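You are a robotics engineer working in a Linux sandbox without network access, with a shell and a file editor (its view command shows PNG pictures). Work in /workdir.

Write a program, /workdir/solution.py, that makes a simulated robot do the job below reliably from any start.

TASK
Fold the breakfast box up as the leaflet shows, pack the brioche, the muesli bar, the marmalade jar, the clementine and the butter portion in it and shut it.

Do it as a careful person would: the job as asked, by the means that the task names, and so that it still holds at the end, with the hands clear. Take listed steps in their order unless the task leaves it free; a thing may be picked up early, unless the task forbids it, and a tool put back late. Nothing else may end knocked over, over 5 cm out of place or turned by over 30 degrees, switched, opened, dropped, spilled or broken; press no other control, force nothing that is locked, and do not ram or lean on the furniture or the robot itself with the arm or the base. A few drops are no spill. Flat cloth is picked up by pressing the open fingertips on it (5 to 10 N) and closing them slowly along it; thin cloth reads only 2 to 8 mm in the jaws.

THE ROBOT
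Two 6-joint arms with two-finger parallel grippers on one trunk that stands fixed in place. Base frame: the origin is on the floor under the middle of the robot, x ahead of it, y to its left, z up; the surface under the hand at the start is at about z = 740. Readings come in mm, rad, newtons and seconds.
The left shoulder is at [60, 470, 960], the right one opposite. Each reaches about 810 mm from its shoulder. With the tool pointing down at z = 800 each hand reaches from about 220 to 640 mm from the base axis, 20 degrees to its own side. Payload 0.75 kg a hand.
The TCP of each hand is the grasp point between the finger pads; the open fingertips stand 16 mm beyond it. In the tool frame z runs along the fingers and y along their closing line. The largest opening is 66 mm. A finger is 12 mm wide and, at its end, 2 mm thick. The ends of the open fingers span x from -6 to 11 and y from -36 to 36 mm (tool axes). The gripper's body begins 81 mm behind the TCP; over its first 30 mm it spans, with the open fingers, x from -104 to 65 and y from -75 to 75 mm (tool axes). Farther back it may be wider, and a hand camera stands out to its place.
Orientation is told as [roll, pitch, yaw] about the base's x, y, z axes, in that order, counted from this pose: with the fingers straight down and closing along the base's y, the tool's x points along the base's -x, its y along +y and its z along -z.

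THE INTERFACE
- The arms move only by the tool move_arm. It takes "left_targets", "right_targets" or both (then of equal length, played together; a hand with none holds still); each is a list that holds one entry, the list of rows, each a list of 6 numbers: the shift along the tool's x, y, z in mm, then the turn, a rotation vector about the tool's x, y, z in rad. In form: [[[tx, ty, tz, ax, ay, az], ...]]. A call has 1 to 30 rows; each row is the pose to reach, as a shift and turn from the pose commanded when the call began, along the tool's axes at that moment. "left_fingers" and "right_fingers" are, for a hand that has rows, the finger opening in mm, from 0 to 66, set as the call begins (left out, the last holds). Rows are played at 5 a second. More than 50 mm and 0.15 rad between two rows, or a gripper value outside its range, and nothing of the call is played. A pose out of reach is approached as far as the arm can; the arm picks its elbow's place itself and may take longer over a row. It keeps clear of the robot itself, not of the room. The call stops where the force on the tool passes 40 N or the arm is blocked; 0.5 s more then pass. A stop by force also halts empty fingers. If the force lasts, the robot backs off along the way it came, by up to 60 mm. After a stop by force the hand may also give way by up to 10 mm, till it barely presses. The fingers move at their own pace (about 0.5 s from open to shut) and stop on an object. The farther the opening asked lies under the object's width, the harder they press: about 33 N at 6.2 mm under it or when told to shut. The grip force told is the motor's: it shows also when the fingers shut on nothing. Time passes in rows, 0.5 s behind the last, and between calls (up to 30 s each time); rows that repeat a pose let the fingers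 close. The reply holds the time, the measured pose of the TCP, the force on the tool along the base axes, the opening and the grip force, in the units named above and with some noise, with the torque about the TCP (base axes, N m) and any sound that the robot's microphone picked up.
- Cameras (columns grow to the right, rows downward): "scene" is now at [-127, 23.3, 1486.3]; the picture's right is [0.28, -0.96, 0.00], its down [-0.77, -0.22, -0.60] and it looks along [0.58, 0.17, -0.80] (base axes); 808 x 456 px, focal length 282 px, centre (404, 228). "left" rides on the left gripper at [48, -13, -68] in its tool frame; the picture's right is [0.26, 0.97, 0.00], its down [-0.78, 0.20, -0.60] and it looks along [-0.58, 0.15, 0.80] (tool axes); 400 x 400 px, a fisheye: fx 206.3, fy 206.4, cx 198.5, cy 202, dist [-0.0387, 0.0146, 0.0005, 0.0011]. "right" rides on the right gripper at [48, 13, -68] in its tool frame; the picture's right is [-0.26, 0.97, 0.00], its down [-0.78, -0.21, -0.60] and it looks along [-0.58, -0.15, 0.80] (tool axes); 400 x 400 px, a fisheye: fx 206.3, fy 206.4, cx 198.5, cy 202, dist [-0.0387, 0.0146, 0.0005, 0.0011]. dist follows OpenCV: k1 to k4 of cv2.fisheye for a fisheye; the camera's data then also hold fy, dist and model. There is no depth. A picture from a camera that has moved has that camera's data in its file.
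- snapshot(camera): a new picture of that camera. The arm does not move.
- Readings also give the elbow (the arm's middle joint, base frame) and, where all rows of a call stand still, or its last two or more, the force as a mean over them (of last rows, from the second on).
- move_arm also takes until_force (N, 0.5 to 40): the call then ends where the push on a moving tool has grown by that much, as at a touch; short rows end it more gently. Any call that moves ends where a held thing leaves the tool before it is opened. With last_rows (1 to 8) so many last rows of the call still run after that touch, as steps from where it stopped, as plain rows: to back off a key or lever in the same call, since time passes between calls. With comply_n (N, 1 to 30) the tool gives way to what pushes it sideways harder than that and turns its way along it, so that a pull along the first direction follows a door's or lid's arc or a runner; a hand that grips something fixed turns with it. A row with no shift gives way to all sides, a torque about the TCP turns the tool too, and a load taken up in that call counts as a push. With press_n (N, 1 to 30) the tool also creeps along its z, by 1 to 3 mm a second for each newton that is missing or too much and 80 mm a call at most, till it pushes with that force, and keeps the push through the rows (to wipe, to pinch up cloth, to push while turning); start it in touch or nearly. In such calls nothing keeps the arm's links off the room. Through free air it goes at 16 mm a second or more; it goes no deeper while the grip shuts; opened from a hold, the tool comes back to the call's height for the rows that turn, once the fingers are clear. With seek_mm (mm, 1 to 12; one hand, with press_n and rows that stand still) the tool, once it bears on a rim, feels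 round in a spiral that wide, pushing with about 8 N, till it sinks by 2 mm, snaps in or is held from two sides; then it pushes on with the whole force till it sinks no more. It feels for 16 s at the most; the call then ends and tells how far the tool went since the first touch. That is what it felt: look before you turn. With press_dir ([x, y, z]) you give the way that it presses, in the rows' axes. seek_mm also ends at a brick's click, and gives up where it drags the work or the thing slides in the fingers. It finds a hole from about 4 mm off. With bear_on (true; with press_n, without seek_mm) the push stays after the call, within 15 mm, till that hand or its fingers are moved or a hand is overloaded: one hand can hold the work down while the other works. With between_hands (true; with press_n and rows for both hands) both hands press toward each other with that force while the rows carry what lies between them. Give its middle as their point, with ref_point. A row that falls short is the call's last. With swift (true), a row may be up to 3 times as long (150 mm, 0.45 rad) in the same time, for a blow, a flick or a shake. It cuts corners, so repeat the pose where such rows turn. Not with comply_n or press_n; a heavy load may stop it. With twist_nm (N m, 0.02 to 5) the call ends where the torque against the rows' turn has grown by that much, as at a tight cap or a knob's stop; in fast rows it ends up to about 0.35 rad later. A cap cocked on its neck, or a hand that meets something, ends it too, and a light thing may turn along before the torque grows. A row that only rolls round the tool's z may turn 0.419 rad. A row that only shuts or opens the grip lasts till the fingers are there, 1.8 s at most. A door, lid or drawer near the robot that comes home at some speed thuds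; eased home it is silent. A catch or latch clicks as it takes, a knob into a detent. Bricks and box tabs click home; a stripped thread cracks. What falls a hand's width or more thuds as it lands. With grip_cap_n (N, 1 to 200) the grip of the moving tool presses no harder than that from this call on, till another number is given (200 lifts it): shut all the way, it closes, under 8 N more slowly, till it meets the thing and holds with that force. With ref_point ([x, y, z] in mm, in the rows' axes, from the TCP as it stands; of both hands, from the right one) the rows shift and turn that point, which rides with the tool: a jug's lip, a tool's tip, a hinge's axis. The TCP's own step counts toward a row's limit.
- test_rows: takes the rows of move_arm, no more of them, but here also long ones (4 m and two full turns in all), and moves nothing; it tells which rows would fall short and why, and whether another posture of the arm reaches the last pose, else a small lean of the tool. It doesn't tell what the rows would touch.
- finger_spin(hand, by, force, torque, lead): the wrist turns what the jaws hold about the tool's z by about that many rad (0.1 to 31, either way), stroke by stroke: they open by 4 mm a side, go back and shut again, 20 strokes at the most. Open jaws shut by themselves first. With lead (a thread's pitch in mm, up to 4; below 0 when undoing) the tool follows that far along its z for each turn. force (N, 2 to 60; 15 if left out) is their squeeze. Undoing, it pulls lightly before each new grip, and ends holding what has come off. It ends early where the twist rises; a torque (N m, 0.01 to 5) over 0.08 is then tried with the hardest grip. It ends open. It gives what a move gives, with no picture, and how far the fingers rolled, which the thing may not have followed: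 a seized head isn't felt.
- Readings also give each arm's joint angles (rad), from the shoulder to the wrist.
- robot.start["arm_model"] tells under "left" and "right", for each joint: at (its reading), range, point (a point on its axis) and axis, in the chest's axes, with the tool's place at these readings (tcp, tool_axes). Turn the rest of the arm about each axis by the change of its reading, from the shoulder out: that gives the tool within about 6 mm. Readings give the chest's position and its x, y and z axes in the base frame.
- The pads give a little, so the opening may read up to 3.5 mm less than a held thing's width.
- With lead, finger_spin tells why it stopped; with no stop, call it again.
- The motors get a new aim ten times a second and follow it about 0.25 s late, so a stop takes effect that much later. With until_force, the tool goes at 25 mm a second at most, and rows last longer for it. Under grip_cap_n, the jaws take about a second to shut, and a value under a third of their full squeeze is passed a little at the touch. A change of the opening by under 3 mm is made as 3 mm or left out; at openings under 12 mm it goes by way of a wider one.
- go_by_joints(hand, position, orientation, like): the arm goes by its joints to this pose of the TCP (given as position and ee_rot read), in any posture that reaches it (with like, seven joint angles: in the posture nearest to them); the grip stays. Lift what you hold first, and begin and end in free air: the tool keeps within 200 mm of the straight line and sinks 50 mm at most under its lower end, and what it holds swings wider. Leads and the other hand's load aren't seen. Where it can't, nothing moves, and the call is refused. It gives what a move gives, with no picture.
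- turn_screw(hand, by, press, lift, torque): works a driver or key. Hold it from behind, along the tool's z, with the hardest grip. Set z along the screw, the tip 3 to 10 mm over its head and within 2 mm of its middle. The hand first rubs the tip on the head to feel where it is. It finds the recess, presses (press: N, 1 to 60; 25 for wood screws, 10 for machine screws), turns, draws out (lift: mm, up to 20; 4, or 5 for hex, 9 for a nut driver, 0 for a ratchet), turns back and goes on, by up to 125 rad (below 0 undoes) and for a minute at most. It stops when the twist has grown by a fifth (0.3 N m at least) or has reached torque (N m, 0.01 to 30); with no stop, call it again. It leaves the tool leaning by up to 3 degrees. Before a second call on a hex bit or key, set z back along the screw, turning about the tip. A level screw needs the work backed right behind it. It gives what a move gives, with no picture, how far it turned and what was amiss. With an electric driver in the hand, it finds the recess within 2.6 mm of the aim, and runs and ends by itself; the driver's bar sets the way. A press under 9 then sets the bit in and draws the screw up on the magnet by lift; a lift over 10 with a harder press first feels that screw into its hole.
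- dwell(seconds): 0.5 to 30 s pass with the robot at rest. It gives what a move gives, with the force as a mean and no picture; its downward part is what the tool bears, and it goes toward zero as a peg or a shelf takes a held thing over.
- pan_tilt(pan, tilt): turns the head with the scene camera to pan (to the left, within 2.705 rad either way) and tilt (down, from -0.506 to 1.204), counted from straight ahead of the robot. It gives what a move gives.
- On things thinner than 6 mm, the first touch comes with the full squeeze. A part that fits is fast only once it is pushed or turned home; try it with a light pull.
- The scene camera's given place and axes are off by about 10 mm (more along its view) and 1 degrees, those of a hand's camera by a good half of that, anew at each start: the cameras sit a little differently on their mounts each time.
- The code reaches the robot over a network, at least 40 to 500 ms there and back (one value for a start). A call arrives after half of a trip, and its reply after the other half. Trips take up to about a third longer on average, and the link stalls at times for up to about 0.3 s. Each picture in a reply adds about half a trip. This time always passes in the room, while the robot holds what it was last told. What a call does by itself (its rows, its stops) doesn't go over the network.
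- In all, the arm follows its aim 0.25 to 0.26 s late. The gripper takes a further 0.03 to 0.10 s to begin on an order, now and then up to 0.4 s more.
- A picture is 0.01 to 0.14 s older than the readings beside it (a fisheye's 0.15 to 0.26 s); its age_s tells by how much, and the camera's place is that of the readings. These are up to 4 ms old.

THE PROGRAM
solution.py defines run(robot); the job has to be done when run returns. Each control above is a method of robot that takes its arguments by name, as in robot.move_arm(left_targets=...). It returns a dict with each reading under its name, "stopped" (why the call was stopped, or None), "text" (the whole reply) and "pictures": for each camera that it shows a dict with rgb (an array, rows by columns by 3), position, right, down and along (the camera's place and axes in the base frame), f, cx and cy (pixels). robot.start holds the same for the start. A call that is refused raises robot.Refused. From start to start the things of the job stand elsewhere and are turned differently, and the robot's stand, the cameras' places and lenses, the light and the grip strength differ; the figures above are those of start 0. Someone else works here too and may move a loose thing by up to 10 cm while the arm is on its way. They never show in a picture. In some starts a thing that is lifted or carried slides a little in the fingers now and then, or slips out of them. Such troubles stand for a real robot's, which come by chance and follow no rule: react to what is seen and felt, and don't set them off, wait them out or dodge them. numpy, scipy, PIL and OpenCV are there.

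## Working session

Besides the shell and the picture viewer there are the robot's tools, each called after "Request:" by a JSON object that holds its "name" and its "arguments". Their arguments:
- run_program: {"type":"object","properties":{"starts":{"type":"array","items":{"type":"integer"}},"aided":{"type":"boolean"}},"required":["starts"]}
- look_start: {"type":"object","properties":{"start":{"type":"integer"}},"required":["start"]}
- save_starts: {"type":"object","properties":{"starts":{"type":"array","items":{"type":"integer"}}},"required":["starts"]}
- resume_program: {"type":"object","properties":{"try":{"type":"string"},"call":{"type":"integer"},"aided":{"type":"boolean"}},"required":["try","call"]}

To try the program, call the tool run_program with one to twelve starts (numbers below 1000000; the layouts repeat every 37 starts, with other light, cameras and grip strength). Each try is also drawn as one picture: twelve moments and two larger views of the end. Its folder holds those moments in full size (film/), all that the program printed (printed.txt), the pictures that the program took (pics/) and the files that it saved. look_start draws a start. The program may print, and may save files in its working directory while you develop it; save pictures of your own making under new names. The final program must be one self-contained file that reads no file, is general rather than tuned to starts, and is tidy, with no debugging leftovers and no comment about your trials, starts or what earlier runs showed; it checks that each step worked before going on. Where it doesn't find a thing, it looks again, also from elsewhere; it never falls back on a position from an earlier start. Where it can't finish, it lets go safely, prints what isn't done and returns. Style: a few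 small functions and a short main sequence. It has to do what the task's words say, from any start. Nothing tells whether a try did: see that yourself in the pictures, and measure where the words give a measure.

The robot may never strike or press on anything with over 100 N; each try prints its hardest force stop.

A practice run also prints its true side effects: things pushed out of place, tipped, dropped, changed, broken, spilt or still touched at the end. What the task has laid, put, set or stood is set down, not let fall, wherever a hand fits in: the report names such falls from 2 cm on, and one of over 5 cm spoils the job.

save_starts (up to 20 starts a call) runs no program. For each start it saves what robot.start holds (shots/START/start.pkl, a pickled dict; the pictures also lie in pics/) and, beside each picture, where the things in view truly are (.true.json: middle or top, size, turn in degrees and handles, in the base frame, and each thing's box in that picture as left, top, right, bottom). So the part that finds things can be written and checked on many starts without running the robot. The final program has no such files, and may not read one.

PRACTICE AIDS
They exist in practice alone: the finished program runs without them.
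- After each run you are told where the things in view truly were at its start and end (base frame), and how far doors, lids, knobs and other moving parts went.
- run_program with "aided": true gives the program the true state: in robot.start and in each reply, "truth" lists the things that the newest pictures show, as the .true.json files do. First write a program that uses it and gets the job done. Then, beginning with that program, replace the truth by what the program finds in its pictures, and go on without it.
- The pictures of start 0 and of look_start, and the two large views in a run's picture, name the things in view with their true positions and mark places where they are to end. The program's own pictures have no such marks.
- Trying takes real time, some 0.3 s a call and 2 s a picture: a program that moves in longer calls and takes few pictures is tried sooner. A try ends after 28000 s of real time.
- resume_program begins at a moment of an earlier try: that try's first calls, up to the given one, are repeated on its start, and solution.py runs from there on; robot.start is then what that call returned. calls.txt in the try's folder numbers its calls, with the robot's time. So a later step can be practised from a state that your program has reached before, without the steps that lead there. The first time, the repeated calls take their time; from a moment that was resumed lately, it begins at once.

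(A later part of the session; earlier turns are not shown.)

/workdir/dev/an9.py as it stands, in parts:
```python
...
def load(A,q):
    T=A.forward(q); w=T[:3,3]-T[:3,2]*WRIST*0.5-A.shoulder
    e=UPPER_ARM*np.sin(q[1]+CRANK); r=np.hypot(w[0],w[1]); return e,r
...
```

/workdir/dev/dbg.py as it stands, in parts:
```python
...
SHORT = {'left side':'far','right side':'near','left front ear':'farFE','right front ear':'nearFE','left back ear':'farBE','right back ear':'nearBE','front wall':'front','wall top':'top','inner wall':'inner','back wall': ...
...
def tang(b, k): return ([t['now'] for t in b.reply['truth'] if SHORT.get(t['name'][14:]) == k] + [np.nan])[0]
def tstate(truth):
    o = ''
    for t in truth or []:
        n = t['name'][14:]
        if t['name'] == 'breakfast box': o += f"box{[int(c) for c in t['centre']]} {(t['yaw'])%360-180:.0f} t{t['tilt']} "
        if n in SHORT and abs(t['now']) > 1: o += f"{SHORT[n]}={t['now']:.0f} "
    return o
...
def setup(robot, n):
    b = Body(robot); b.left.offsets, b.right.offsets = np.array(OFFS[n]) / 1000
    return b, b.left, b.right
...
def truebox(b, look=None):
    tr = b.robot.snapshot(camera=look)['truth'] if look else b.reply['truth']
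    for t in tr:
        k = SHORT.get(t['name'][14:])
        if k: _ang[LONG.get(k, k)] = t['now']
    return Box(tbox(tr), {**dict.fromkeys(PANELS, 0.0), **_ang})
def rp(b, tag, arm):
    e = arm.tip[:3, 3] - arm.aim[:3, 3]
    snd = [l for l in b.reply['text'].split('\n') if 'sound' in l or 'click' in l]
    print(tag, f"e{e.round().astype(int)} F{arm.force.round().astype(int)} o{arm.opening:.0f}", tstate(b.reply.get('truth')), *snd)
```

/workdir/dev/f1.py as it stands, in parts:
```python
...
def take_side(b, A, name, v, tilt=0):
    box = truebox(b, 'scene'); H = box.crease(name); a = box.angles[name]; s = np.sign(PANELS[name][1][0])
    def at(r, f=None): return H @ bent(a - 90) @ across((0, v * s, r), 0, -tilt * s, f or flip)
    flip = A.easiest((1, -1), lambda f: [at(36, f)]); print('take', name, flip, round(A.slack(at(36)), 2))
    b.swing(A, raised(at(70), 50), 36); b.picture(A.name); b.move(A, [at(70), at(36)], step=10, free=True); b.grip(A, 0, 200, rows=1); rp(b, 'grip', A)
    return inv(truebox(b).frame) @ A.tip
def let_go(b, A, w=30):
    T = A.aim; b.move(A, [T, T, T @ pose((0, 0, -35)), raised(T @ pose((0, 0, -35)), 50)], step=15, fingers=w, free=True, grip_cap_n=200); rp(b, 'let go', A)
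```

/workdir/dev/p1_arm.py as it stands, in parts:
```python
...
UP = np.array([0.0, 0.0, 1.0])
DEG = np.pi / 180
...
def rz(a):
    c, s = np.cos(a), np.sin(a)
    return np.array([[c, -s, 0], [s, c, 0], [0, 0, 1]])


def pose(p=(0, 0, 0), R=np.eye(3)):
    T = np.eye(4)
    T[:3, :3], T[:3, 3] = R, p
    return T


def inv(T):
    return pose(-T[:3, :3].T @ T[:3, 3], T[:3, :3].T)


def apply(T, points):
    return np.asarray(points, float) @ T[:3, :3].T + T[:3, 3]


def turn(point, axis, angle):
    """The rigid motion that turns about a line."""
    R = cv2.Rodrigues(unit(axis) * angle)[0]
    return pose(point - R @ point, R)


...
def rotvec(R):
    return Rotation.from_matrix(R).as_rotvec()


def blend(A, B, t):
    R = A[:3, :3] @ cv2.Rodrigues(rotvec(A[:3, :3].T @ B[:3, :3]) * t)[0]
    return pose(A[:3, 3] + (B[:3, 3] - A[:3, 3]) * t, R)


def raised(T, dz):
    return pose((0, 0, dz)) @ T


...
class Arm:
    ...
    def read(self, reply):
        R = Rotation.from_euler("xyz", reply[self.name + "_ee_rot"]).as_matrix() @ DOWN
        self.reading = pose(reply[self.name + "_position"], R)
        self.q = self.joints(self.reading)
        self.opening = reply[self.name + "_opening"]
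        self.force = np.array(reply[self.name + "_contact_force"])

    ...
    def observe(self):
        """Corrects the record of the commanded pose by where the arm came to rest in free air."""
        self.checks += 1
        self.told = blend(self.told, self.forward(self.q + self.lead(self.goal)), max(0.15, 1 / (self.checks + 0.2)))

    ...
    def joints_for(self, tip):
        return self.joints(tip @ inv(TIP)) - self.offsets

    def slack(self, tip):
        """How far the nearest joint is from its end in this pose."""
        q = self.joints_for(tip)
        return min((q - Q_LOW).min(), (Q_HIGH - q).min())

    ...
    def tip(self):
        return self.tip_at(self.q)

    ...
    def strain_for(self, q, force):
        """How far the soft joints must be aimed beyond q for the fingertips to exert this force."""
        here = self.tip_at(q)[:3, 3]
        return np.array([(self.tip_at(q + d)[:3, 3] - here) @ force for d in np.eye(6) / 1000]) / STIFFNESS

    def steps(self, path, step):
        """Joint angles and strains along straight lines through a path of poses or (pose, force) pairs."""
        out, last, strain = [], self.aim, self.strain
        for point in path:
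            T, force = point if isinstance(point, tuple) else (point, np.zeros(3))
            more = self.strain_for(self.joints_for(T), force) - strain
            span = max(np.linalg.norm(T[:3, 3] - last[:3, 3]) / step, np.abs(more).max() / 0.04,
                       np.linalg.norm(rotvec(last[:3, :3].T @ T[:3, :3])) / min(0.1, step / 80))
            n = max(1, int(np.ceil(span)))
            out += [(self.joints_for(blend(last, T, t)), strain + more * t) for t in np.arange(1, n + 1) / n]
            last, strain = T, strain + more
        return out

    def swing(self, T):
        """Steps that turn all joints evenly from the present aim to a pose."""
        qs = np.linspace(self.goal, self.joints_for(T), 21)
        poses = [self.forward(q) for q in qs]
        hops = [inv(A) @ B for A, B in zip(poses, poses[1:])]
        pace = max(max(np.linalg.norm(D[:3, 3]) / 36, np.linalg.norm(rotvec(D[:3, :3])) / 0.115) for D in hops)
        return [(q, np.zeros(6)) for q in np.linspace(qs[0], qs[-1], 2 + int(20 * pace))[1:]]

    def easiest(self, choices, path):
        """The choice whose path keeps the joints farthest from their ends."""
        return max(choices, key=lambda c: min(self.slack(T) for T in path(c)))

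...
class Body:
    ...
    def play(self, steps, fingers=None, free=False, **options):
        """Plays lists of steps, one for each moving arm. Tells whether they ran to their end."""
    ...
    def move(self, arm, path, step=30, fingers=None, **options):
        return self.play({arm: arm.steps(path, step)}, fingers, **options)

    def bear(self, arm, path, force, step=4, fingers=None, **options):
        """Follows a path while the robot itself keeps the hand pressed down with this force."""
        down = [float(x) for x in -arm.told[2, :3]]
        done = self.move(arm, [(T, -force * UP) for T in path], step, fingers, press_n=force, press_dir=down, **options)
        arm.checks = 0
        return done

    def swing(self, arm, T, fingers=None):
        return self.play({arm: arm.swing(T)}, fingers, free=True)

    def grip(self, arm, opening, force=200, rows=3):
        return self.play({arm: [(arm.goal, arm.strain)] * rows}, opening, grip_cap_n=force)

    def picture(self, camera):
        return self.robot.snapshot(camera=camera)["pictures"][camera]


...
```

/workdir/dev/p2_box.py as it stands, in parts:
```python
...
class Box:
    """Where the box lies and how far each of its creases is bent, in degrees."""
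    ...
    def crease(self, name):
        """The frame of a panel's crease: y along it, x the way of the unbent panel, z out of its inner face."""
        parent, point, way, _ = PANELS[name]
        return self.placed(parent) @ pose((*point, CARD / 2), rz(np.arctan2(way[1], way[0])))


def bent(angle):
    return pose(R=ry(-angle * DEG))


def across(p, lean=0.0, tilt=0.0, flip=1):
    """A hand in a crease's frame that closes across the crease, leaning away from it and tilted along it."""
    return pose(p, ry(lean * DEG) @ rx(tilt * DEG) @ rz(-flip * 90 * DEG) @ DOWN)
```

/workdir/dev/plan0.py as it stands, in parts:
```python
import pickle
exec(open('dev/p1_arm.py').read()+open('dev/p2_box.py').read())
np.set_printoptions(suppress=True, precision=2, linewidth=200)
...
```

Request:
{"name": "resume_program", "arguments": {"try": "045_start26", "call": 166, "aided": true}}

```text
start 26: the program ran to its end; ended at 449 s after 32 calls; force stops 0; side effects: bb box right side is still touched; picture: runs/046_start26/film.png
truly, at the start (base frame, mm): breakfast box middle [423.0, -117.0, 741.0], turned 168.0 degrees; brioche middle [413.0, 219.0, 757.0], turned -7.0 degrees; breakfast box inside top [422.0, -119.0, 743.0], turned 168.0 degrees; muesli bar middle [411.0, 337.0, 749.0], turned 127.0 degrees; marmalade jar middle [664.0, 177.0, 760.0], turned 74.0 degrees; clementine middle [554.0, 393.0, 759.0], turned 70.0 degrees; butter portion middle [271.0, 197.0, 748.0], turned 11.0 degrees; breakfast box right side middle [295.0, -90.0, 741.0], turned to 0.0 degrees (shut 90.0, open 0.0); breakfast box right front ear middle [320.0, 30.0, 741.0], turned to -0.0 degrees (shut 90.0, open 0.0); breakfast box right back ear middle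 [270.0, -210.0, 741.0], turned to 0.0 degrees (shut 90.0, open 0.0); breakfast box front wall middle [449.0, 6.0, 741.0], turned to -0.0 degrees (shut 90.0, open 0.0); breakfast box wall top middle [455.0, 38.0, 741.0], turned to -0.0 degrees (shut 90.0, open 0.0); breakfast box back wall middle [397.0, -240.0, 741.0], turned to -0.0 degrees (shut 90.0, open 0.0); breakfast box inner wall middle [462.0, 69.0, 741.0], turned to -0.0 degrees (shut 90.0, open 0.0); breakfast box right lid wing middle [254.0, -337.0, 741.0], turned to 0.0 degrees (shut 90.0, open 0.0); breakfast box left side middle [551.0, -144.0, 741.0], turned to 0.0 degrees (shut 90.0, open 0.0)
truly, at the end (base frame, mm): breakfast box middle [400.0, -191.0, 775.0], turned -179.0 degrees; brioche middle [413.0, 219.0, 757.0], turned -7.0 degrees; breakfast box inside top [400.0, -193.0, 776.0], turned -179.0 degrees; muesli bar middle [411.0, 337.0, 749.0], turned 127.0 degrees; marmalade jar middle [664.0, 177.0, 760.0], turned 74.0 degrees; clementine middle [554.0, 393.0, 759.0], turned 70.0 degrees; butter portion middle [271.0, 197.0, 748.0], turned 11.0 degrees; breakfast box right side middle [290.0, -196.0, 810.0], turned to 68.8 degrees (shut 90.0, open 0.0); breakfast box right front ear middle [317.0, -101.0, 828.0], turned to 84.2 degrees (shut 90.0, open 0.0); breakfast box right back ear middle [319.0, -293.0, 808.0], turned to 82.5 degrees (shut 90.0, open 0.0); breakfast box front wall middle [399.0, -66.0, 787.0], turned to 0.1 degrees (shut 90.0, open 0.0); breakfast box back wall middle [401.0, -317.0, 763.0], turned to 1.1 degrees (shut 90.0, open 0.0); breakfast box wall top middle [399.0, -34.0, 791.0], turned to 1.1 degrees (shut 90.0, open 0.0); breakfast box left front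 ear middle [485.0, -98.0, 815.0], turned to 83.6 degrees (shut 90.0, open 0.0); breakfast box inner wall middle [399.0, -2.0, 795.0], turned to 1.2 degrees (shut 90.0, open 0.0); breakfast box left back ear middle [487.0, -290.0, 796.0], turned to 82.3 degrees (shut 90.0, open 0.0)
truly, parts that move: breakfast box right side turns from 90 (shut) to 0 (open) degrees: 0 at the start, 0 to 127.3 on the way, 68.8 at the end; breakfast box right front ear turns from 90 (shut) to 0 (open) degrees: -0 at the start, -0 to 147 on the way, 84.2 at the end; breakfast box right back ear turns from 90 (shut) to 0 (open) degrees: 0 at the start, -0.9 to 144.2 on the way, 82.5 at the end; breakfast box front wall turns from 90 (shut) to 0 (open) degrees: -0 at the start, -4.1 to 0.9 on the way, 0.1 at the end; breakfast box wall top turns from 90 (shut) to 0 (open) degrees: -0 at the start, -0 to 1.8 on the way, 1.1 at the end; breakfast box back wall turns from 90 (shut) to 0 (open) degrees: -0 at the start, -1.3 to 1.1 on the way, 1.1 at the end; breakfast box inner wall turns from 90 (shut) to 0 (open) degrees: -0 at the start, -0 to 1.4 on the way, 1.2 at the end; breakfast box right lid wing turns from 90 (shut) to 0 (open) degrees: 0 at the start, 0 to 0.3 on the way, 0.3 at the end
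take near 1 0.43
grip e[ 1 -1  0] F[-2 -2  4] o2 box[426, -231, 741] -10 t0 near=73 nearFE=84 nearBE=83 top=1 farBE=82 inner=1 far=72 
let go e[1 1 0] F[ 0 -1 -4] o30 box[373, -278, 742] -18 t0 near=73 nearFE=84 nearBE=83 top=1 farBE=82 far=72 inner=1 
far front ear -1 [0.17, 0.3, 0.38, 0.39]
grip e[0 1 0] F[-1  1  0] o2 box[373, -278, 742] -17 t0 far=71 top=1 inner=1 nearFE=84 farBE=82 near=73 
roll e[0 1 0] F[-7 -4  2] o2 box[377, -281, 742] -15 t0 farFE=146 far=72 top=1 farBE=82 inner=1 nearFE=84 near=73 nearBE=82 
back e[0 1 0] F[-7 -3  1] o2 box[377, -282, 742] -15 t0 farFE=86 far=71 top=1 inner=1 nearFE=84 farBE=82 near=73 nearBE=82 
off e[ 1  0 -1] F[ 2  1 -3] o24 box[377, -282, 742] -15 t0 farFE=84 far=71 top=1 inner=1 nearFE=84 farBE=82 near=73 nearBE=82 
take near 1 0.39
grip e[ 0 -1  0] F[-1 -1  4] o2 box[377, -282, 742] -15 t0 near=72 nearFE=84 nearBE=82 top=1 farFE=84 inner=1 farBE=82 
moved e[ 2 -2  0] F[-2 -4  2] o2 box[401, -193, 743] 0 t1 near=72 nearFE=84 nearBE=82 top=1 farFE=84 inner=1 farBE=82 
2 [('right side', [290.0, -192.0, 781.0]), ('inner wall', [399.0, -1.0, 758.0]), ('left side', [512.0, -191.0, 775.0])]
4 [('right side', [290.0, -193.0, 796.0]), ('inner wall', [399.0, -1.0, 776.0])]
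6 [('right side', [290.0, -196.0, 810.0]), ('inner wall', [399.0, -2.0, 795.0])]
```

```bash
cd /workdir
cat > dev/e34.py <<'EOF'
def both(b, paths, **o):
    return b.play({a: [(a.joints_for(p[0] if isinstance(p, tuple) else p), a.strain_for(a.joints_for(p[0]), p[1]) if isinstance(p, tuple) else np.zeros(6)) for p in P] for a, P in paths.items()}, **o)
def run(robot):
    b, L, R = setup(robot, 26)
    W = pose((400, -190, 740), rz(0 * DEG)); tip = lambda a: W @ turn(np.array([0, -388, 0]), (1, 0, 0), a * DEG)
    G = inv(tip(5.5)) @ R.tip
    b.move(R, [tip(7) @ G])
    def at(t, a, r=26, off=8): return Box(tip(t)).crease('inner') @ bent(a - 90 + off) @ across((0, 0, r), 0, 0, flip) @ pose((0, 0, 0))
    for flip in (1, -1): print([float(round(L.slack(at(*p)), 2)) for p in ((7, 0), (5, 25), (0, 60), (0, 80))])
    flip = L.easiest((1, -1), lambda f: [Box(tip(0)).crease('inner') @ bent(-a) @ across((0, 0, 26), 0, 0, f) for a in (20, 70)])
    b.swing(L, raised(at(7, 0, 90), 90), 40); b.move(L, [at(7, -8, 80), at(7, -8, 26)], step=15, free=True); b.picture('left')
    b.grip(L, 0, rows=1); rp(b, 'grip', L)
    t0, a0 = 7, -8
    for t, a in ((7, 10), (4, 30), (0, 50), (0, 70)):
        S = np.linspace((t0, a0), (t, a), 8)[1:]; t0, a0 = t, a
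        both(b, {L: [at(*s) for s in S], R: [tip(s[0]) @ G for s in S]}); rp(b, a, L)
    b.picture('scene'); robot.dwell(seconds=3); let_go(b, L); b.picture('left')
EOF
./mk dev/f1.py dev/e34.py
```

```text
(no output)
```

Request:
{"name": "resume_program", "arguments": {"try": "046_start26", "call": 198, "aided": true}}

```text
start 26: the program crashed; ended at 469 s after 10 calls; force stops 0; side effects: bb box inner is still touched; bb box right side is still touched; picture: runs/047_start26/film.png
truly, at the start (base frame, mm): breakfast box middle [423.0, -117.0, 741.0], turned 168.0 degrees; brioche middle [413.0, 219.0, 757.0], turned -7.0 degrees; breakfast box inside top [422.0, -119.0, 743.0], turned 168.0 degrees; muesli bar middle [411.0, 337.0, 749.0], turned 127.0 degrees; marmalade jar middle [664.0, 177.0, 760.0], turned 74.0 degrees; clementine middle [554.0, 393.0, 759.0], turned 70.0 degrees; butter portion middle [271.0, 197.0, 748.0], turned 11.0 degrees; breakfast box right side middle [295.0, -90.0, 741.0], turned to 0.0 degrees (shut 90.0, open 0.0); breakfast box right front ear middle [320.0, 30.0, 741.0], turned to -0.0 degrees (shut 90.0, open 0.0); breakfast box right back ear middle [270.0, -210.0, 741.0], turned to 0.0 degrees (shut 90.0, open 0.0); breakfast box front wall middle [449.0, 6.0, 741.0], turned to -0.0 degrees (shut 90.0, open 0.0); breakfast box wall top middle [455.0, 38.0, 741.0], turned to -0.0 degrees (shut 90.0, open 0.0); breakfast box back wall middle [397.0, -240.0, 741.0], turned to -0.0 degrees (shut 90.0, open 0.0); breakfast box inner wall middle [462.0, 69.0, 741.0], turned to -0.0 degrees (shut 90.0, open 0.0); breakfast box right lid wing middle [254.0, -337.0, 741.0], turned to 0.0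 degrees (shut 90.0, open 0.0); breakfast box left side middle [551.0, -144.0, 741.0], turned to 0.0 degrees (shut 90.0, open 0.0)
truly, at the end (base frame, mm): breakfast box middle [399.0, -189.0, 758.0], turned -179.0 degrees; brioche middle [413.0, 219.0, 757.0], turned -7.0 degrees; breakfast box inside top [399.0, -191.0, 760.0], turned -179.0 degrees; muesli bar middle [411.0, 337.0, 749.0], turned 127.0 degrees; marmalade jar middle [664.0, 177.0, 760.0], turned 74.0 degrees; clementine middle [554.0, 393.0, 759.0], turned 70.0 degrees; butter portion middle [271.0, 197.0, 748.0], turned 11.0 degrees; breakfast box inner wall middle [398.0, -8.0, 793.0], turned to 19.5 degrees (shut 90.0, open 0.0); breakfast box right side middle [289.0, -192.0, 791.0], turned to 70.3 degrees (shut 90.0, open 0.0); breakfast box wall top middle [398.0, -32.0, 772.0], turned to 14.1 degrees (shut 90.0, open 0.0); breakfast box front wall middle [398.0, -64.0, 767.0], turned to 6.8 degrees (shut 90.0, open 0.0); breakfast box right front ear middle [316.0, -96.0, 803.0], turned to 84.2 degrees (shut 90.0, open 0.0); breakfast box right back ear middle [319.0, -289.0, 796.0], turned to 82.5 degrees (shut 90.0, open 0.0); breakfast box left front ear middle [483.0, -93.0, 795.0], turned to 83.6 degrees (shut 90.0, open 0.0); breakfast box back wall middle [401.0, -315.0, 754.0], turned to 0.0 degrees (shut 90.0, open 0.0); breakfast box left side middle [511.0, -189.0, 780.0], turned to 70.9 degrees (shut 90.0, open 0.0)
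truly, parts that move: breakfast box right side turns from 90 (shut) to 0 (open) degrees: 0 at the start, 0 to 73.3 on the way, 70.3 at the end; breakfast box right front ear turns from 90 (shut) to 0 (open) degrees: -0 at the start, -0 to 84.2 on the way, 84.2 at the end; breakfast box right back ear turns from 90 (shut) to 0 (open) degrees: 0 at the start, 0 to 82.7 on the way, 82.5 at the end; breakfast box front wall turns from 90 (shut) to 0 (open) degrees: -0 at the start, -3 to 6.8 on the way, 6.8 at the end; breakfast box wall top turns from 90 (shut) to 0 (open) degrees: -0 at the start, -0 to 14.1 on the way, 14.1 at the end; breakfast box back wall turns from 90 (shut) to 0 (open) degrees: -0 at the start, -0.3 to 1.7 on the way, 0 at the end; breakfast box inner wall turns from 90 (shut) to 0 (open) degrees: -0 at the start, -0 to 19.5 on the way, 19.5 at the end; breakfast box right lid wing turns from 90 (shut) to 0 (open) degrees: 0 at the start, 0 to 0.3 on the way, 0.3 at the end
[0.39, 0.5, 0.36, 0.05]
[0.41, 0.3, 0.38, 0.09]
grip e[ 1 -2  0] F[-4  3  4] o2 box[400, -193, 790] 1 t8 inner=2 near=70 front=-3 nearFE=84 nearBE=82 farFE=84 farBE=82 
10 e[ 1 -1  5] F[ 1  0 -4] o2 box[400, -192, 792] 1 t8 inner=8 near=71 top=7 front=1 nearFE=84 nearBE=82 farFE=84 farBE=82 
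30 e[ 2 -2  7] F[-6  6  3] o2 box[399, -191, 770] 1 t5 inner=15 near=70 top=14 front=6 nearFE=84 nearBE=82 farFE=84 far=71 
  !! left hand out of reach, approached as far as the arm can: row 3 (row 3: joint 6 at its end (1 is at the shoulder); short by 4.0 mm and 0.035 rad)
50 e[0 0 0] F[-5  4  3] o2 box[399, -189, 758] 1 t4 inner=20 near=70 top=14 front=7 nearFE=84 nearBE=82 farFE=84 far=71 
Traceback (most recent call last):
  File "solution.py", line 444, in run
    both(b, {L: [at(*s) for s in S], R: [tip(s[0]) @ G for s in S]}); rp(b, a, L)
    ~~~~^^^^^^^^^^^^^^^^^^^^^^^^^^^^^^^^^^^^^^^^^^^^^^^^^^^^^^^^^^^^
  File "solution.py", line 430, in both
    return b.play({a: [(a.joints_for(p[0] if isinstance(p, tuple) else p), a.strain_for(a.joints_for(p[0]), p[1]) if isinstance(p, tuple) else np.zeros(6)) for p in P] for a, P in paths.items()}, **o)
           ~~~~~~^^^^^^^^^^^^^^^^^^^^^^^^^^^^^^^^^^^^^^^^^^^^^^^^^^^^^^^^^^^^^^^^^^^^^^^^^^^^^^^^^^^^^^^^^^^^^^^^^^^^^^^^^^^^^^^^^^^^^^^^^^^^^^^^^^^^^^^^^^^^^^^^^^^^^^^^^^^^^^^^^^^^^^^^^^^^^^^^^^^^^^^
  File "solution.py", line 348, in _play2
    ok = _play(self, *a, **k)
  File "solution.py", line 218, in play
    self.take(self.robot.move_arm(**call))
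              ~~~~~~~~~~~~~~~~~~~^^^^^^^^
Refused: row 1 steps farther than a row can; nothing moved
```

```bash
cd /workdir && python - <<'EOF'
s = open('dev/p1_arm.py').read()
i, j = s.index('    def steps(self'), s.index('    def swing(self, T)')
s = s[:i] + '''    def legs(self, path, step):
        """For each leg of a path of poses or (pose, force) pairs: the rows that it needs, its poses, its strains."""
        last, strain = self.aim, self.strain
        for point in path:
            T, force = point if isinstance(point, tuple) else (point, np.zeros(3))
            more = self.strain_for(self.joints_for(T), force) - strain
            span = max(np.linalg.norm(T[:3, 3] - last[:3, 3]) / step, np.abs(more).max() / 0.04,
                       np.linalg.norm(rotvec(last[:3, :3].T @ T[:3, :3])) / min(0.1, step / 80))
            yield max(1, int(np.ceil(span))), last, T, strain, more
            last, strain = T, strain + more

    def leg_steps(self, n, start, end, strain, more):
        return [(self.joints_for(blend(start, end, t)), strain + more * t) for t in np.arange(1, n + 1) / n]

    def steps(self, path, step):
        return [s for leg in self.legs(path, step) for s in self.leg_steps(*leg)]

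''' + s[j:]
s = s.replace('''    def bear(self''', '''    def together(self, paths, step=30, fingers=None, **options):
        """Moves both arms in step through paths of equal length."""
        steps = {arm: [] for arm in paths}
        for legs in zip(*(arm.legs(path, step) for arm, path in paths.items())):
            for arm, leg in zip(paths, legs):
                steps[arm] += arm.leg_steps(max(other[0] for other in legs), *leg[1:])
        return self.play(steps, fingers, **options)

    def bear(self''')
open('dev/p1_arm.py', 'w').write(s)
s = open('dev/e34.py').read()
s = s[s.index('def run'):].replace('both(b, {', 'b.together({').replace("    b.swing(L, raised", "    flip = max((1, -1), key=lambda f: -abs(L.joints_for(Box(tip(0)).crease('inner') @ bent(-30) @ across((0, 0, 26), 0, 0, f))[5]))\n    b.swing(L, raised").replace("(0, 70))", "(0, 70), (0, 76))")
open('dev/e34.py', 'w').write(s)
EOF
./mk dev/f1.py dev/e34.py
```

```text
(no output)
```

Request:
{"name": "resume_program", "arguments": {"try": "046_start26", "call": 198, "aided": true}}

```text
start 26: the program ran to its end; ended at 476 s after 14 calls; force stops 0; side effects: bb box right side is still touched; picture: runs/048_start26/film.png
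truly, at the start (base frame, mm): breakfast box middle [423.0, -117.0, 741.0], turned 168.0 degrees; brioche middle [413.0, 219.0, 757.0], turned -7.0 degrees; breakfast box inside top [422.0, -119.0, 743.0], turned 168.0 degrees; muesli bar middle [411.0, 337.0, 749.0], turned 127.0 degrees; marmalade jar middle [664.0, 177.0, 760.0], turned 74.0 degrees; clementine middle [554.0, 393.0, 759.0], turned 70.0 degrees; butter portion middle [271.0, 197.0, 748.0], turned 11.0 degrees; breakfast box right side middle [295.0, -90.0, 741.0], turned to 0.0 degrees (shut 90.0, open 0.0); breakfast box right front ear middle [320.0, 30.0, 741.0], turned to -0.0 degrees (shut 90.0, open 0.0); breakfast box right back ear middle [270.0, -210.0, 741.0], turned to 0.0 degrees (shut 90.0, open 0.0); breakfast box front wall middle [449.0, 6.0, 741.0], turned to -0.0 degrees (shut 90.0, open 0.0); breakfast box wall top middle [455.0, 38.0, 741.0], turned to -0.0 degrees (shut 90.0, open 0.0); breakfast box back wall middle [397.0, -240.0, 741.0], turned to -0.0 degrees (shut 90.0, open 0.0); breakfast box inner wall middle [462.0, 69.0, 741.0], turned to -0.0 degrees (shut 90.0, open 0.0); breakfast box right lid wing middle [254.0, -337.0, 741.0], turned to 0.0 degrees (shut 90.0, open 0.0); breakfast box left side middle [551.0, -144.0, 741.0], turned to 0.0 degrees (shut 90.0, open 0.0)
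truly, at the end (base frame, mm): breakfast box middle [400.0, -193.0, 745.0], turned 179.0 degrees; brioche middle [413.0, 219.0, 757.0], turned -7.0 degrees; breakfast box inside top [400.0, -195.0, 746.0], turned 179.0 degrees; muesli bar middle [411.0, 337.0, 749.0], turned 127.0 degrees; butter portion middle [271.0, 197.0, 748.0], turned 11.0 degrees; breakfast box right side middle [290.0, -192.0, 775.0], turned to 71.3 degrees (shut 90.0, open 0.0); breakfast box right front ear middle [320.0, -96.0, 784.0], turned to 84.2 degrees (shut 90.0, open 0.0); breakfast box right back ear middle [317.0, -289.0, 783.0], turned to 82.4 degrees (shut 90.0, open 0.0); breakfast box inner wall middle [403.0, -9.0, 761.0], turned to 36.1 degrees (shut 90.0, open 0.0); breakfast box wall top middle [403.0, -35.0, 744.0], turned to 0.5 degrees (shut 90.0, open 0.0); breakfast box front wall middle [402.0, -67.0, 745.0], turned to -0.8 degrees (shut 90.0, open 0.0); breakfast box left front ear middle [486.0, -98.0, 780.0], turned to 83.6 degrees (shut 90.0, open 0.0); breakfast box back wall middle [399.0, -319.0, 744.0], turned to 0.1 degrees (shut 90.0, open 0.0); breakfast box left back ear middle [483.0, -292.0, 779.0], turned to 82.3 degrees (shut 90.0, open 0.0); breakfast box left side middle [512.0, -195.0, 770.0], turned to 70.9 degrees (shut 90.0, open 0.0); breakfast box right lid wing middle [277.0, -441.0, 747.0], turned to 0.3 degrees (shut 90.0, open 0.0)
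truly, parts that move: breakfast box right side turns from 90 (shut) to 0 (open) degrees: 0 at the start, 0 to 71.4 on the way, 71.3 at the end; breakfast box right front ear turns from 90 (shut) to 0 (open) degrees: -0 at the start, -0 to 84.2 on the way, 84.2 at the end; breakfast box right back ear turns from 90 (shut) to 0 (open) degrees: 0 at the start, 0 to 82.5 on the way, 82.4 at the end; breakfast box front wall turns from 90 (shut) to 0 (open) degrees: -0 at the start, -1.2 to 6.7 on the way, -0.8 at the end; breakfast box wall top turns from 90 (shut) to 0 (open) degrees: -0 at the start, -0 to 14.2 on the way, 0.5 at the end; breakfast box back wall turns from 90 (shut) to 0 (open) degrees: -0 at the start, -0.4 to 1.6 on the way, 0.1 at the end; breakfast box inner wall turns from 90 (shut) to 0 (open) degrees: -0 at the start, -0 to 67.3 on the way, 36.1 at the end; breakfast box right lid wing turns from 90 (shut) to 0 (open) degrees: 0 at the start, 0 to 0.3 on the way, 0.3 at the end
[0.39, 0.5, 0.36, 0.05]
[0.41, 0.3, 0.38, 0.09]
grip e[ 2 -1  2] F[-5  2  4] o2 box[400, -192, 791] 1 t8 near=70 front=-1 nearFE=84 nearBE=82 farFE=84 farBE=82 
10 e[ 2 -1  4] F[ 0  1 -5] o2 box[400, -192, 791] 1 t8 inner=8 near=71 top=7 front=2 nearFE=84 nearBE=82 farFE=84 far=71 
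30 e[ 3 -3  8] F[-5  5  4] o2 box[400, -192, 770] 1 t5 inner=14 near=71 top=13 front=7 nearFE=84 nearBE=82 farFE=84 far=71 
50 e[4 0 5] F[-5  5  4] o2 box[400, -191, 745] 0 t2 inner=35 near=71 top=14 front=5 nearFE=84 nearBE=82 farFE=84 far=71 
70 e[5 0 3] F[-8 10  3] o2 box[400, -191, 744] 0 t1 inner=59 near=71 top=14 front=3 nearFE=84 farFE=84 nearBE=82 far=71 
76 e[5 1 4] F[-8 11  3] o2 box[400, -191, 744] 0 t1 inner=66 near=71 top=13 front=3 nearFE=84 farFE=84 nearBE=82 far=71 
let go e[4 1 2] F[ 0  1 -3] o30 box[400, -193, 745] -1 t1 near=71 nearFE=84 nearBE=82 inner=36 farFE=84 far=71
```

```bash
cd /workdir
cat > dev/e35.py <<'EOF'
def run(robot):
    b, L, R = setup(robot, 26)
    W = pose((400, -190, 740), rz(0 * DEG)); tip = lambda a: W @ turn(np.array([0, -388, 0]), (1, 0, 0), a * DEG)
    G = inv(tip(5.5)) @ R.tip
    b.move(R, [pose((390, -190, 740), rz(-25 * DEG)) @ G], step=10); let_go(b, R)
    G = take_side(b, R, 'far', -45); box = truebox(b); W = box.frame
    H = box.crease('far'); G = inv(W) @ H @ bent(95 - box.angles['far']) @ inv(H) @ R.aim
    b.move(R, [W @ G, tip(4) @ G], step=10); rp(b, 'tilt', R)
    F = box.crease('front'); U = -10; tau = 42
    def at(x, z, lean, w=0, f=None): return F @ across((x, -U, z), lean, -tau, f or flip) @ pose((0, w / 2 * (f or flip), 0))
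    def arc(a, r=108): return r * np.cos(a * DEG) + 3 * np.sin(a * DEG), r * np.sin(a * DEG) - 3 * np.cos(a * DEG)
    def over(a, s=40):
        t = min(a, 90) * DEG; a *= DEG
        return -6.9 * np.sin(t) - s * np.sin(a) + 2 * np.cos(a), 58 + 6.9 * np.cos(t) + s * np.cos(a) + 2 * np.sin(a)
    key = [(108, 3, 55), (*arc(45), 55), (*arc(90), 45), (*over(90), 10, 66), (*over(180), 0, 10)]
    for f in (1, -1): print([float(round(L.slack(at(*k, f=f)), 2)) for k in key], [float(round(L.joints_for(at(*k, f=f))[5], 2)) for k in key])
    flip = L.easiest((1, -1), lambda f: [at(*k, f=f) for k in key]); print(at(0, 0, 0)[:3, 2], apply(inv(F), at(0, 0, 0, 66)[:3, 3]))
    b.swing(L, at(160, 110, 50), 0); b.move(L, [at(140, 16, 55), at(108, 12, 55)], step=15, free=True); b.picture('left')
    b.together({L: [at(*arc(20), 55)], R: [(W @ G, -5 * UP)]}, step=8); rp(b, 20, L)
    for a in (55, 90):
        b.move(L, [at(*arc(x, 105), 55 - x / 9) for x in np.linspace(a - 35, a, 5)[1:]], step=8); rp(b, a, L)
    for a in (30, 60, 90):
        b.move(L, [at(*over(x), 45 - x / 3) for x in np.linspace(a - 30, a, 4)[1:]], step=8); rp(b, a, L)
    b.picture('right'); b.picture('left')
    for w in (12, 24, 36, 48, 60): b.move(L, [at(*over(90), 15, w)], fingers=w)
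    rp(b, 'open', L)
    for a in (105, 120, 135, 150, 165, 180):
        x, z = over(a); w = min(60, -x + 3 + (180 - a) / 6)
        b.move(L, [at(x, z, (180 - a) / 6, w)] * 2, fingers=w, step=8); rp(b, a, L)
    b.grip(L, 0, rows=1); rp(b, 'shut', L); b.picture('right'); let_go(b, L); let_go(b, R); b.picture('right')
EOF
./mk dev/f1.py dev/e35.py
```

```text
(no output)
```

Request:
{"name": "resume_program", "arguments": {"try": "046_start26", "call": 198, "aided": true}}

```text
start 26: the program ran to its end; ended at 514 s after 36 calls; force stops 0; side effects: none; picture: runs/049_start26/film.png
truly, at the start (base frame, mm): breakfast box middle [423.0, -117.0, 741.0], turned 168.0 degrees; brioche middle [413.0, 219.0, 757.0], turned -7.0 degrees; breakfast box inside top [422.0, -119.0, 743.0], turned 168.0 degrees; muesli bar middle [411.0, 337.0, 749.0], turned 127.0 degrees; marmalade jar middle [664.0, 177.0, 760.0], turned 74.0 degrees; clementine middle [554.0, 393.0, 759.0], turned 70.0 degrees; butter portion middle [271.0, 197.0, 748.0], turned 11.0 degrees; breakfast box right side middle [295.0, -90.0, 741.0], turned to 0.0 degrees (shut 90.0, open 0.0); breakfast box right front ear middle [320.0, 30.0, 741.0], turned to -0.0 degrees (shut 90.0, open 0.0); breakfast box right back ear middle [270.0, -210.0, 741.0], turned to 0.0 degrees (shut 90.0, open 0.0); breakfast box front wall middle [449.0, 6.0, 741.0], turned to -0.0 degrees (shut 90.0, open 0.0); breakfast box wall top middle [455.0, 38.0, 741.0], turned to -0.0 degrees (shut 90.0, open 0.0); breakfast box back wall middle [397.0, -240.0, 741.0], turned to -0.0 degrees (shut 90.0, open 0.0); breakfast box inner wall middle [462.0, 69.0, 741.0], turned to -0.0 degrees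 (shut 90.0, open 0.0); breakfast box right lid wing middle [254.0, -337.0, 741.0], turned to 0.0 degrees (shut 90.0, open 0.0); breakfast box left side middle [551.0, -144.0, 741.0], turned to 0.0 degrees (shut 90.0, open 0.0)
truly, at the end (base frame, mm): breakfast box middle [384.0, -189.0, 742.0], turned 156.0 degrees; brioche middle [413.0, 219.0, 757.0], turned -7.0 degrees; breakfast box inside top [384.0, -190.0, 743.0], turned 156.0 degrees; marmalade jar middle [664.0, 177.0, 760.0], turned 74.0 degrees; clementine middle [554.0, 393.0, 759.0], turned 70.0 degrees; butter portion middle [271.0, 197.0, 748.0], turned 11.0 degrees; breakfast box right front ear middle [348.0, -67.0, 779.0], turned to 84.3 degrees (shut 90.0, open 0.0); breakfast box left back ear middle [419.0, -311.0, 778.0], turned to 82.3 degrees (shut 90.0, open 0.0); breakfast box front wall middle [436.0, -74.0, 742.0], turned to 0.1 degrees (shut 90.0, open 0.0); breakfast box left side middle [485.0, -234.0, 769.0], turned to 73.2 degrees (shut 90.0, open 0.0); breakfast box wall top middle [450.0, -45.0, 742.0], turned to 1.0 degrees (shut 90.0, open 0.0); breakfast box left front ear middle [499.0, -135.0, 778.0], turned to 83.6 degrees (shut 90.0, open 0.0); breakfast box right side middle [283.0, -143.0, 769.0], turned to 70.7 degrees (shut 90.0, open 0.0); breakfast box inner wall middle [463.0, -16.0, 743.0], turned to 1.1 degrees (shut 90.0, open 0.0); breakfast box back wall middle [332.0, -303.0, 742.0], turned to -0.1 degrees (shut 90.0, open 0.0); breakfast box right back ear middle [268.0, -243.0, 779.0], turned to 82.4 degrees (shut 90.0, open 0.0)
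truly, parts that move: breakfast box right side turns from 90 (shut) to 0 (open) degrees: 0 at the start, 0 to 70.8 on the way, 70.7 at the end; breakfast box right front ear turns from 90 (shut) to 0 (open) degrees: -0 at the start, -0 to 90.2 on the way, 84.3 at the end; breakfast box right back ear turns from 90 (shut) to 0 (open) degrees: 0 at the start, 0 to 82.5 on the way, 82.4 at the end; breakfast box front wall turns from 90 (shut) to 0 (open) degrees: -0 at the start, -0.1 to 0.2 on the way, 0.1 at the end; breakfast box wall top turns from 90 (shut) to 0 (open) degrees: -0 at the start, -0 to 1.1 on the way, 1 at the end; breakfast box back wall turns from 90 (shut) to 0 (open) degrees: -0 at the start, -0.1 to 1.1 on the way, -0.1 at the end; breakfast box inner wall turns from 90 (shut) to 0 (open) degrees: -0 at the start, -0 to 1.2 on the way, 1.1 at the end; breakfast box right lid wing turns from 90 (shut) to 0 (open) degrees: 0 at the start, 0 to 0 on the way, 0 at the end
, approached as far as the arm can: row 3 (row 3: the arm can't take that pose from this posture; short by 3.0 mm and 0.017 rad)
30 e[0 0 0] F[-2  6  4] o0 box[386, -190, 741] -25 t0 far=92 farBE=82 nearFE=84 farFE=84 near=71 inner=1 
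  !! left hand out of reach, approached as far as the arm can: row 1 (row 1: the arm can't take that pose from this posture; short by 11.0 mm and 0.07 rad)
60 e[0 0 0] F[-1  5  5] o0 box[386, -190, 741] -25 t0 far=92 farBE=82 nearFE=84 farFE=84 near=71 inner=1 
  !! left hand out of reach, approached as far as the arm can: row 1 (row 1: the arm can't take that pose from this posture; short by 12.0 mm and 0.052 rad)
90 e[0 0 0] F[-2  6  6] o0 box[386, -190, 741] -25 t0 far=92 farBE=82 nearFE=84 farFE=84 near=71 inner=1 
  !! left hand out of reach, approached as far as the arm can: row 1 (row 1: the arm can't take that pose from this posture; short by 12.0 mm and 0.07 rad)
  !! left hand out of reach, approached as far as the arm can: row 1 (row 1: the arm can't take that pose from this posture; short by 11.0 mm and 0.07 rad)
  !! left hand out of reach, approached as far as the arm can: row 1 (row 1: the arm can't take that pose from this posture; short by 10.0 mm and 0.07 rad)
  !! left hand out of reach, approached as far as the arm can: row 1 (row 1: the arm can't take that pose from this posture; short by 9.0 mm and 0.07 rad)
open e[ 0 -3  2] F[-4  8  3] o60 box[386, -190, 741] -25 t0 far=92 farBE=82 nearFE=84 farFE=84 near=71 inner=1 
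105 e[ 2 -2  1] F[-4  9  3] o60 box[386, -190, 741] -25 t0 far=92 farBE=82 nearFE=84 farFE=84 inner=1 near=71 
120 e[ 2 -2  1] F[-4 10  4] o56 box[386, -190, 741] -25 t0 far=92 farBE=82 nearFE=84 farFE=84 inner=1 near=71 
135 e[ 2 -3  2] F[-3 11  3] o47 box[386, -190, 741] -25 t0 far=92 farBE=82 nearFE=84 farFE=84 inner=1 near=71 
150 e[ 2 -2  2] F[-4 10  4] o37 box[386, -190, 741] -25 t0 far=92 farBE=82 nearFE=84 farFE=84 inner=1 near=71 
165 e[ 3 -2  2] F[-4 11  3] o25 box[386, -190, 741] -25 t0 far=92 farBE=82 nearFE=84 farFE=84 inner=1 near=71 
180 e[ 2 -3  2] F[-3  8  3] o12 box[386, -190, 741] -25 t0 far=92 farBE=82 nearFE=84 farFE=84 inner=1 near=71 
shut e[ 3 -3  3] F[ 1 -3  2] o0 box[386, -190, 741] -25 t0 far=92 farBE=82 nearFE=90 farFE=84 inner=1 near=71 
let go e[ 1 -2  0] F[ 0  0 -5] o30 box[386, -190, 741] -25 t0 far=92 farBE=82 nearFE=84 farFE=84 near=71 inner=1 
let go e[-1  2  0] F[ 0  1 -4] o30 box[384, -189, 742] -24 t0 nearFE=84 farBE=82 far=73 farFE=84 near=71 inner=1
```

```bash
cd /workdir && head -14 runs/049_start26/printed.txt | cut -c1-220; tail -38 runs/049_start26/calls.txt | head -14 | cut -c1-100; python - <<'EOF'
import pickle
s = pickle.load(open('shots/26/start.pkl','rb'))
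for a in ('left','right'): print([j['range'] for j in s['arm_model'][a]['joints']] if 'joints' in s['arm_model'][a] else s['arm_model'][a])
EOF
```

```text
let go e[0 0 2] F[ 0  1 -3] o30 box[391, -190, 742] -24 t0 near=71 nearFE=84 nearBE=82 farFE=84 farBE=82 far=71 
take far 1 0.47
grip e[-2  0 -1] F[-4 -2  1] o2 box[390, -190, 742] -24 t0 far=71 farBE=82 farFE=84 nearBE=82 near=71 
tilt e[-1  1  1] F[ 7  4 -3] o2 box[390, -189, 759] -25 t7 far=88 farBE=82 farFE=84 nearBE=82 near=71 
[0.3, 0.38, -0.0, 0.28, 0.17] [-1.56, -1.43, -1.17, 1.3, 1.27]
[0.3, 0.38, 0.0, 0.28, 0.17] [1.56, 1.68, 1.83, -1.8, -1.83]
[ 0.6 -0.3 -0.7] [33. 10.  0.]
20 e[-10  -7  -7] F[ 4 -4 -6] o0 box[386, -190, 741] -25 t0 inner=1 far=92 farBE=82 nearFE=84 farFE=84 nearBE=82 
55 e[-9 -5 -7] F[-1  0 -4] o0 box[386, -190, 741] -25 t0 far=92 farBE=82 inner=1 nearFE=84 farFE=84 near=71 
90 e[-9 -5 -8] F[-1  7  3] o0 box[386, -190, 741] -25 t0 far=92 farBE=82 nearFE=84 farFE=84 inner=1 near=71 
  !! left hand out of reach, approached as far as the arm can: row 3 (row 3: the arm can't take that pose from this posture; short by 3.0 mm and 0.017 rad)
30 e[0 0 0] F[-2  6  4] o0 box[386, -190, 741] -25 t0 far=92 farBE=82 nearFE=84 farFE=84 near=71 inner=1 
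  !! left hand out of reach, approached as far as the arm can: row 1 (row 1: the arm can't take that pose from this posture; short by 11.0 mm and 0.07 rad)
60 e[0 0 0] F[-1  5  5] o0 box[386, -190, 741] -25 t0 far=92 farBE=82 nearFE=84 farFE=84 near=71 inner=1 
197 448.0 s snapshot
198 448.3 s snapshot
199 450.6 s move_arm
200 454.0 s move_arm
201 454.2 s snapshot
202 460.9 s move_arm
203 461.1 s snapshot
204 464.0 s move_arm
205 465.6 s move_arm
206 467.9 s move_arm
207 474.7 s move_arm
208 475.8 s move_arm
209 478.6 s move_arm
210 478.8 s snapshot
{'at': [0.67736, -0.00524, 0.0, 1.5584, 0.00017, 1.60535, 0.67457], 'range': [[-3.05433, 3.05433], [-1.81514, 1.22173], [0.0, 0.0], [0.03491, 3.10669], [-3.05433, 3.05433], [-1.8326, 2.19911], [-3.05433, 3.05433]], 'point': [[60.0, 470.0, -48.0], [60.0, 470.0, 0.0], [60.0, 470.0, 0.0], [105.2, 433.7, 300.3], [261.0, 308.3, 303.8], [338.9, 245.6, 305.6], [337.5, 246.7, 200.9]], 'axis': [[0.0, 0.0, -1.0], [0.6268, 0.7792, 0.0], [0.0, 0.0, 0.0], [0.6268, 0.7792, 0.0], [-0.7791, 0.6267, -0.0176], [0.6268, 0.7792, -0.0002], [0.0134, -0.0104, 0.9999]], 'slides': [False, False, False, False, False, False, False], 'tcp': [336.3, 247.7, 105.9], 'tool_axes': [[-0.9999, 0.0021, 0.0126], [0.0022, 0.9999, 0.0104], [-0.0126, 0.0104, -0.9999]]}
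{'at': [1.07634, 0.42115, 0.0, 0.9725, -0.00017, 1.76523, 1.07076], 'range': [[-3.05433, 3.05433], [-1.81514, 1.22173], [0.0, 0.0], [0.03491, 3.10669], [-3.05433, 3.05433], [-1.8326, 2.19911], [-3.05433, 3.05433]], 'point': [[60.0, -470.0, -48.1], [60.0, -470.0, 0.0], [60.0, -470.0, 0.0], [144.0, -314.2, 249.4], [237.4, -140.9, 284.7], [284.2, -54.3, 302.3], [283.3, -55.9, 197.6]], 'axis': [[0.0, 0.0, 1.0], [-0.8802, 0.4746, 0.0], [0.0, 0.0, 0.0], [-0.8802, 0.4746, 0.0], [0.4672, 0.8664, 0.1762], [-0.8802, 0.4746, -0.0001], [-0.0081, -0.0153, -0.9999]], 'slides': [False, False, False, False, False, False, False], 'tcp': [282.6, -57.3, 102.6], 'tool_axes': [[-1.0, -0.0046, 0.0074], [-0.0047, 0.9999, -0.0153], [-0.0073, -0.0153, -0.9999]]}
```

```bash
cd /workdir && cat > dev/e35.py <<'EOF'
def run(robot):
    b, L, R = setup(robot, 26)
    box = truebox(b, 'scene'); W = box.frame; tip = lambda a: W @ turn(np.array([0, -388, 0]), (1, 0, 0), a * DEG)
    H = box.crease('far'); T0 = R.tip; G = lambda a: inv(W) @ H @ bent(a - 71) @ inv(H) @ T0
    b.together({R: [tip(4) @ G(68)], L: [raised(L.tip, -30)]}, step=10); L.observe(); rp(b, 'tilt', R)
    F = box.crease('front'); U = -10
    def at(x, z, lean, w=0, f=None): return F @ across((x, -U, z), lean, -np.interp(lean, (0, 15, 30, 45, 55), (38, 33, 22, 5, 0)), f or flip) @ pose((0, w / 2 * (f or flip), 0))
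    def arc(a, r=108): return r * np.cos(a * DEG) + 3 * np.sin(a * DEG), r * np.sin(a * DEG) - 3 * np.cos(a * DEG)
    def over(a, s=40):
        t = min(a, 90) * DEG; a *= DEG
        return -6.9 * np.sin(t) - s * np.sin(a) + 2 * np.cos(a), 58 + 6.9 * np.cos(t) + s * np.cos(a) + 2 * np.sin(a)
    key = [(108, 3, 55), (*arc(45), 50), (*arc(90), 45), (*over(30), 35), (*over(60), 25), (*over(90), 15, 66), (*over(180), 0, 10)]
    for f in (1, -1): print([float(round(L.slack(at(*k, f=f)), 2)) for k in key], [float(round(L.joints_for(at(*k, f=f))[5], 2)) for k in key])
    flip = 1
    b.swing(L, at(160, 110, 50), 0); b.move(L, [at(140, 16, 55)], step=15, free=True); b.move(L, [at(109, 10, 55)], step=10); b.picture('left')
    b.together({L: [at(*arc(20), 55)], R: [(W @ G(95), -5 * UP)]}, step=8); rp(b, 20, L)
    for a in (55, 90):
        b.move(L, [at(*arc(x, 105), 55 - x / 9) for x in np.linspace(a - 35, a, 5)[1:]], step=8); rp(b, a, L)
    if tang(b, 'front') < 20: return
    for a in (30, 60, 90):
        b.move(L, [at(*over(x), 45 - x / 3) for x in np.linspace(a - 30, a, 4)[1:]], step=8); rp(b, a, L)
    b.picture('right'); b.picture('left')
    for w in (12, 24, 36, 48, 60): b.move(L, [at(*over(90), 15, w)], fingers=w)
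    rp(b, 'open', L)
    for a in (105, 120, 135, 150, 165, 180):
        x, z = over(a); w = min(60, -x + 3 + (180 - a) / 6)
        b.move(L, [at(x, z, (180 - a) / 6, w)] * 2, fingers=w, step=8); rp(b, a, L)
    b.grip(L, 0, rows=1); rp(b, 'shut', L); b.picture('right'); let_go(b, L); let_go(b, R); b.picture('right')
EOF
python - <<'EOF'
s = open('/workdir/dev/dbg.py').read()
s = s.replace('''def tstate(truth):
    o = \'\'''', '''_seen = {}
def tstate(truth):
    o = \'\'''').replace('''        if n in SHORT and abs(t['now']) > 1: o +=''', '''        if n in SHORT and abs(t['now'] - _seen.get(n, 0)) > 1.5: _seen[n] = t['now']; o +=''')
open('/workdir/dev/dbg.py', 'w').write(s)
EOF
./mk dev/f1.py dev/e35.py
```

```text
(no output)
```

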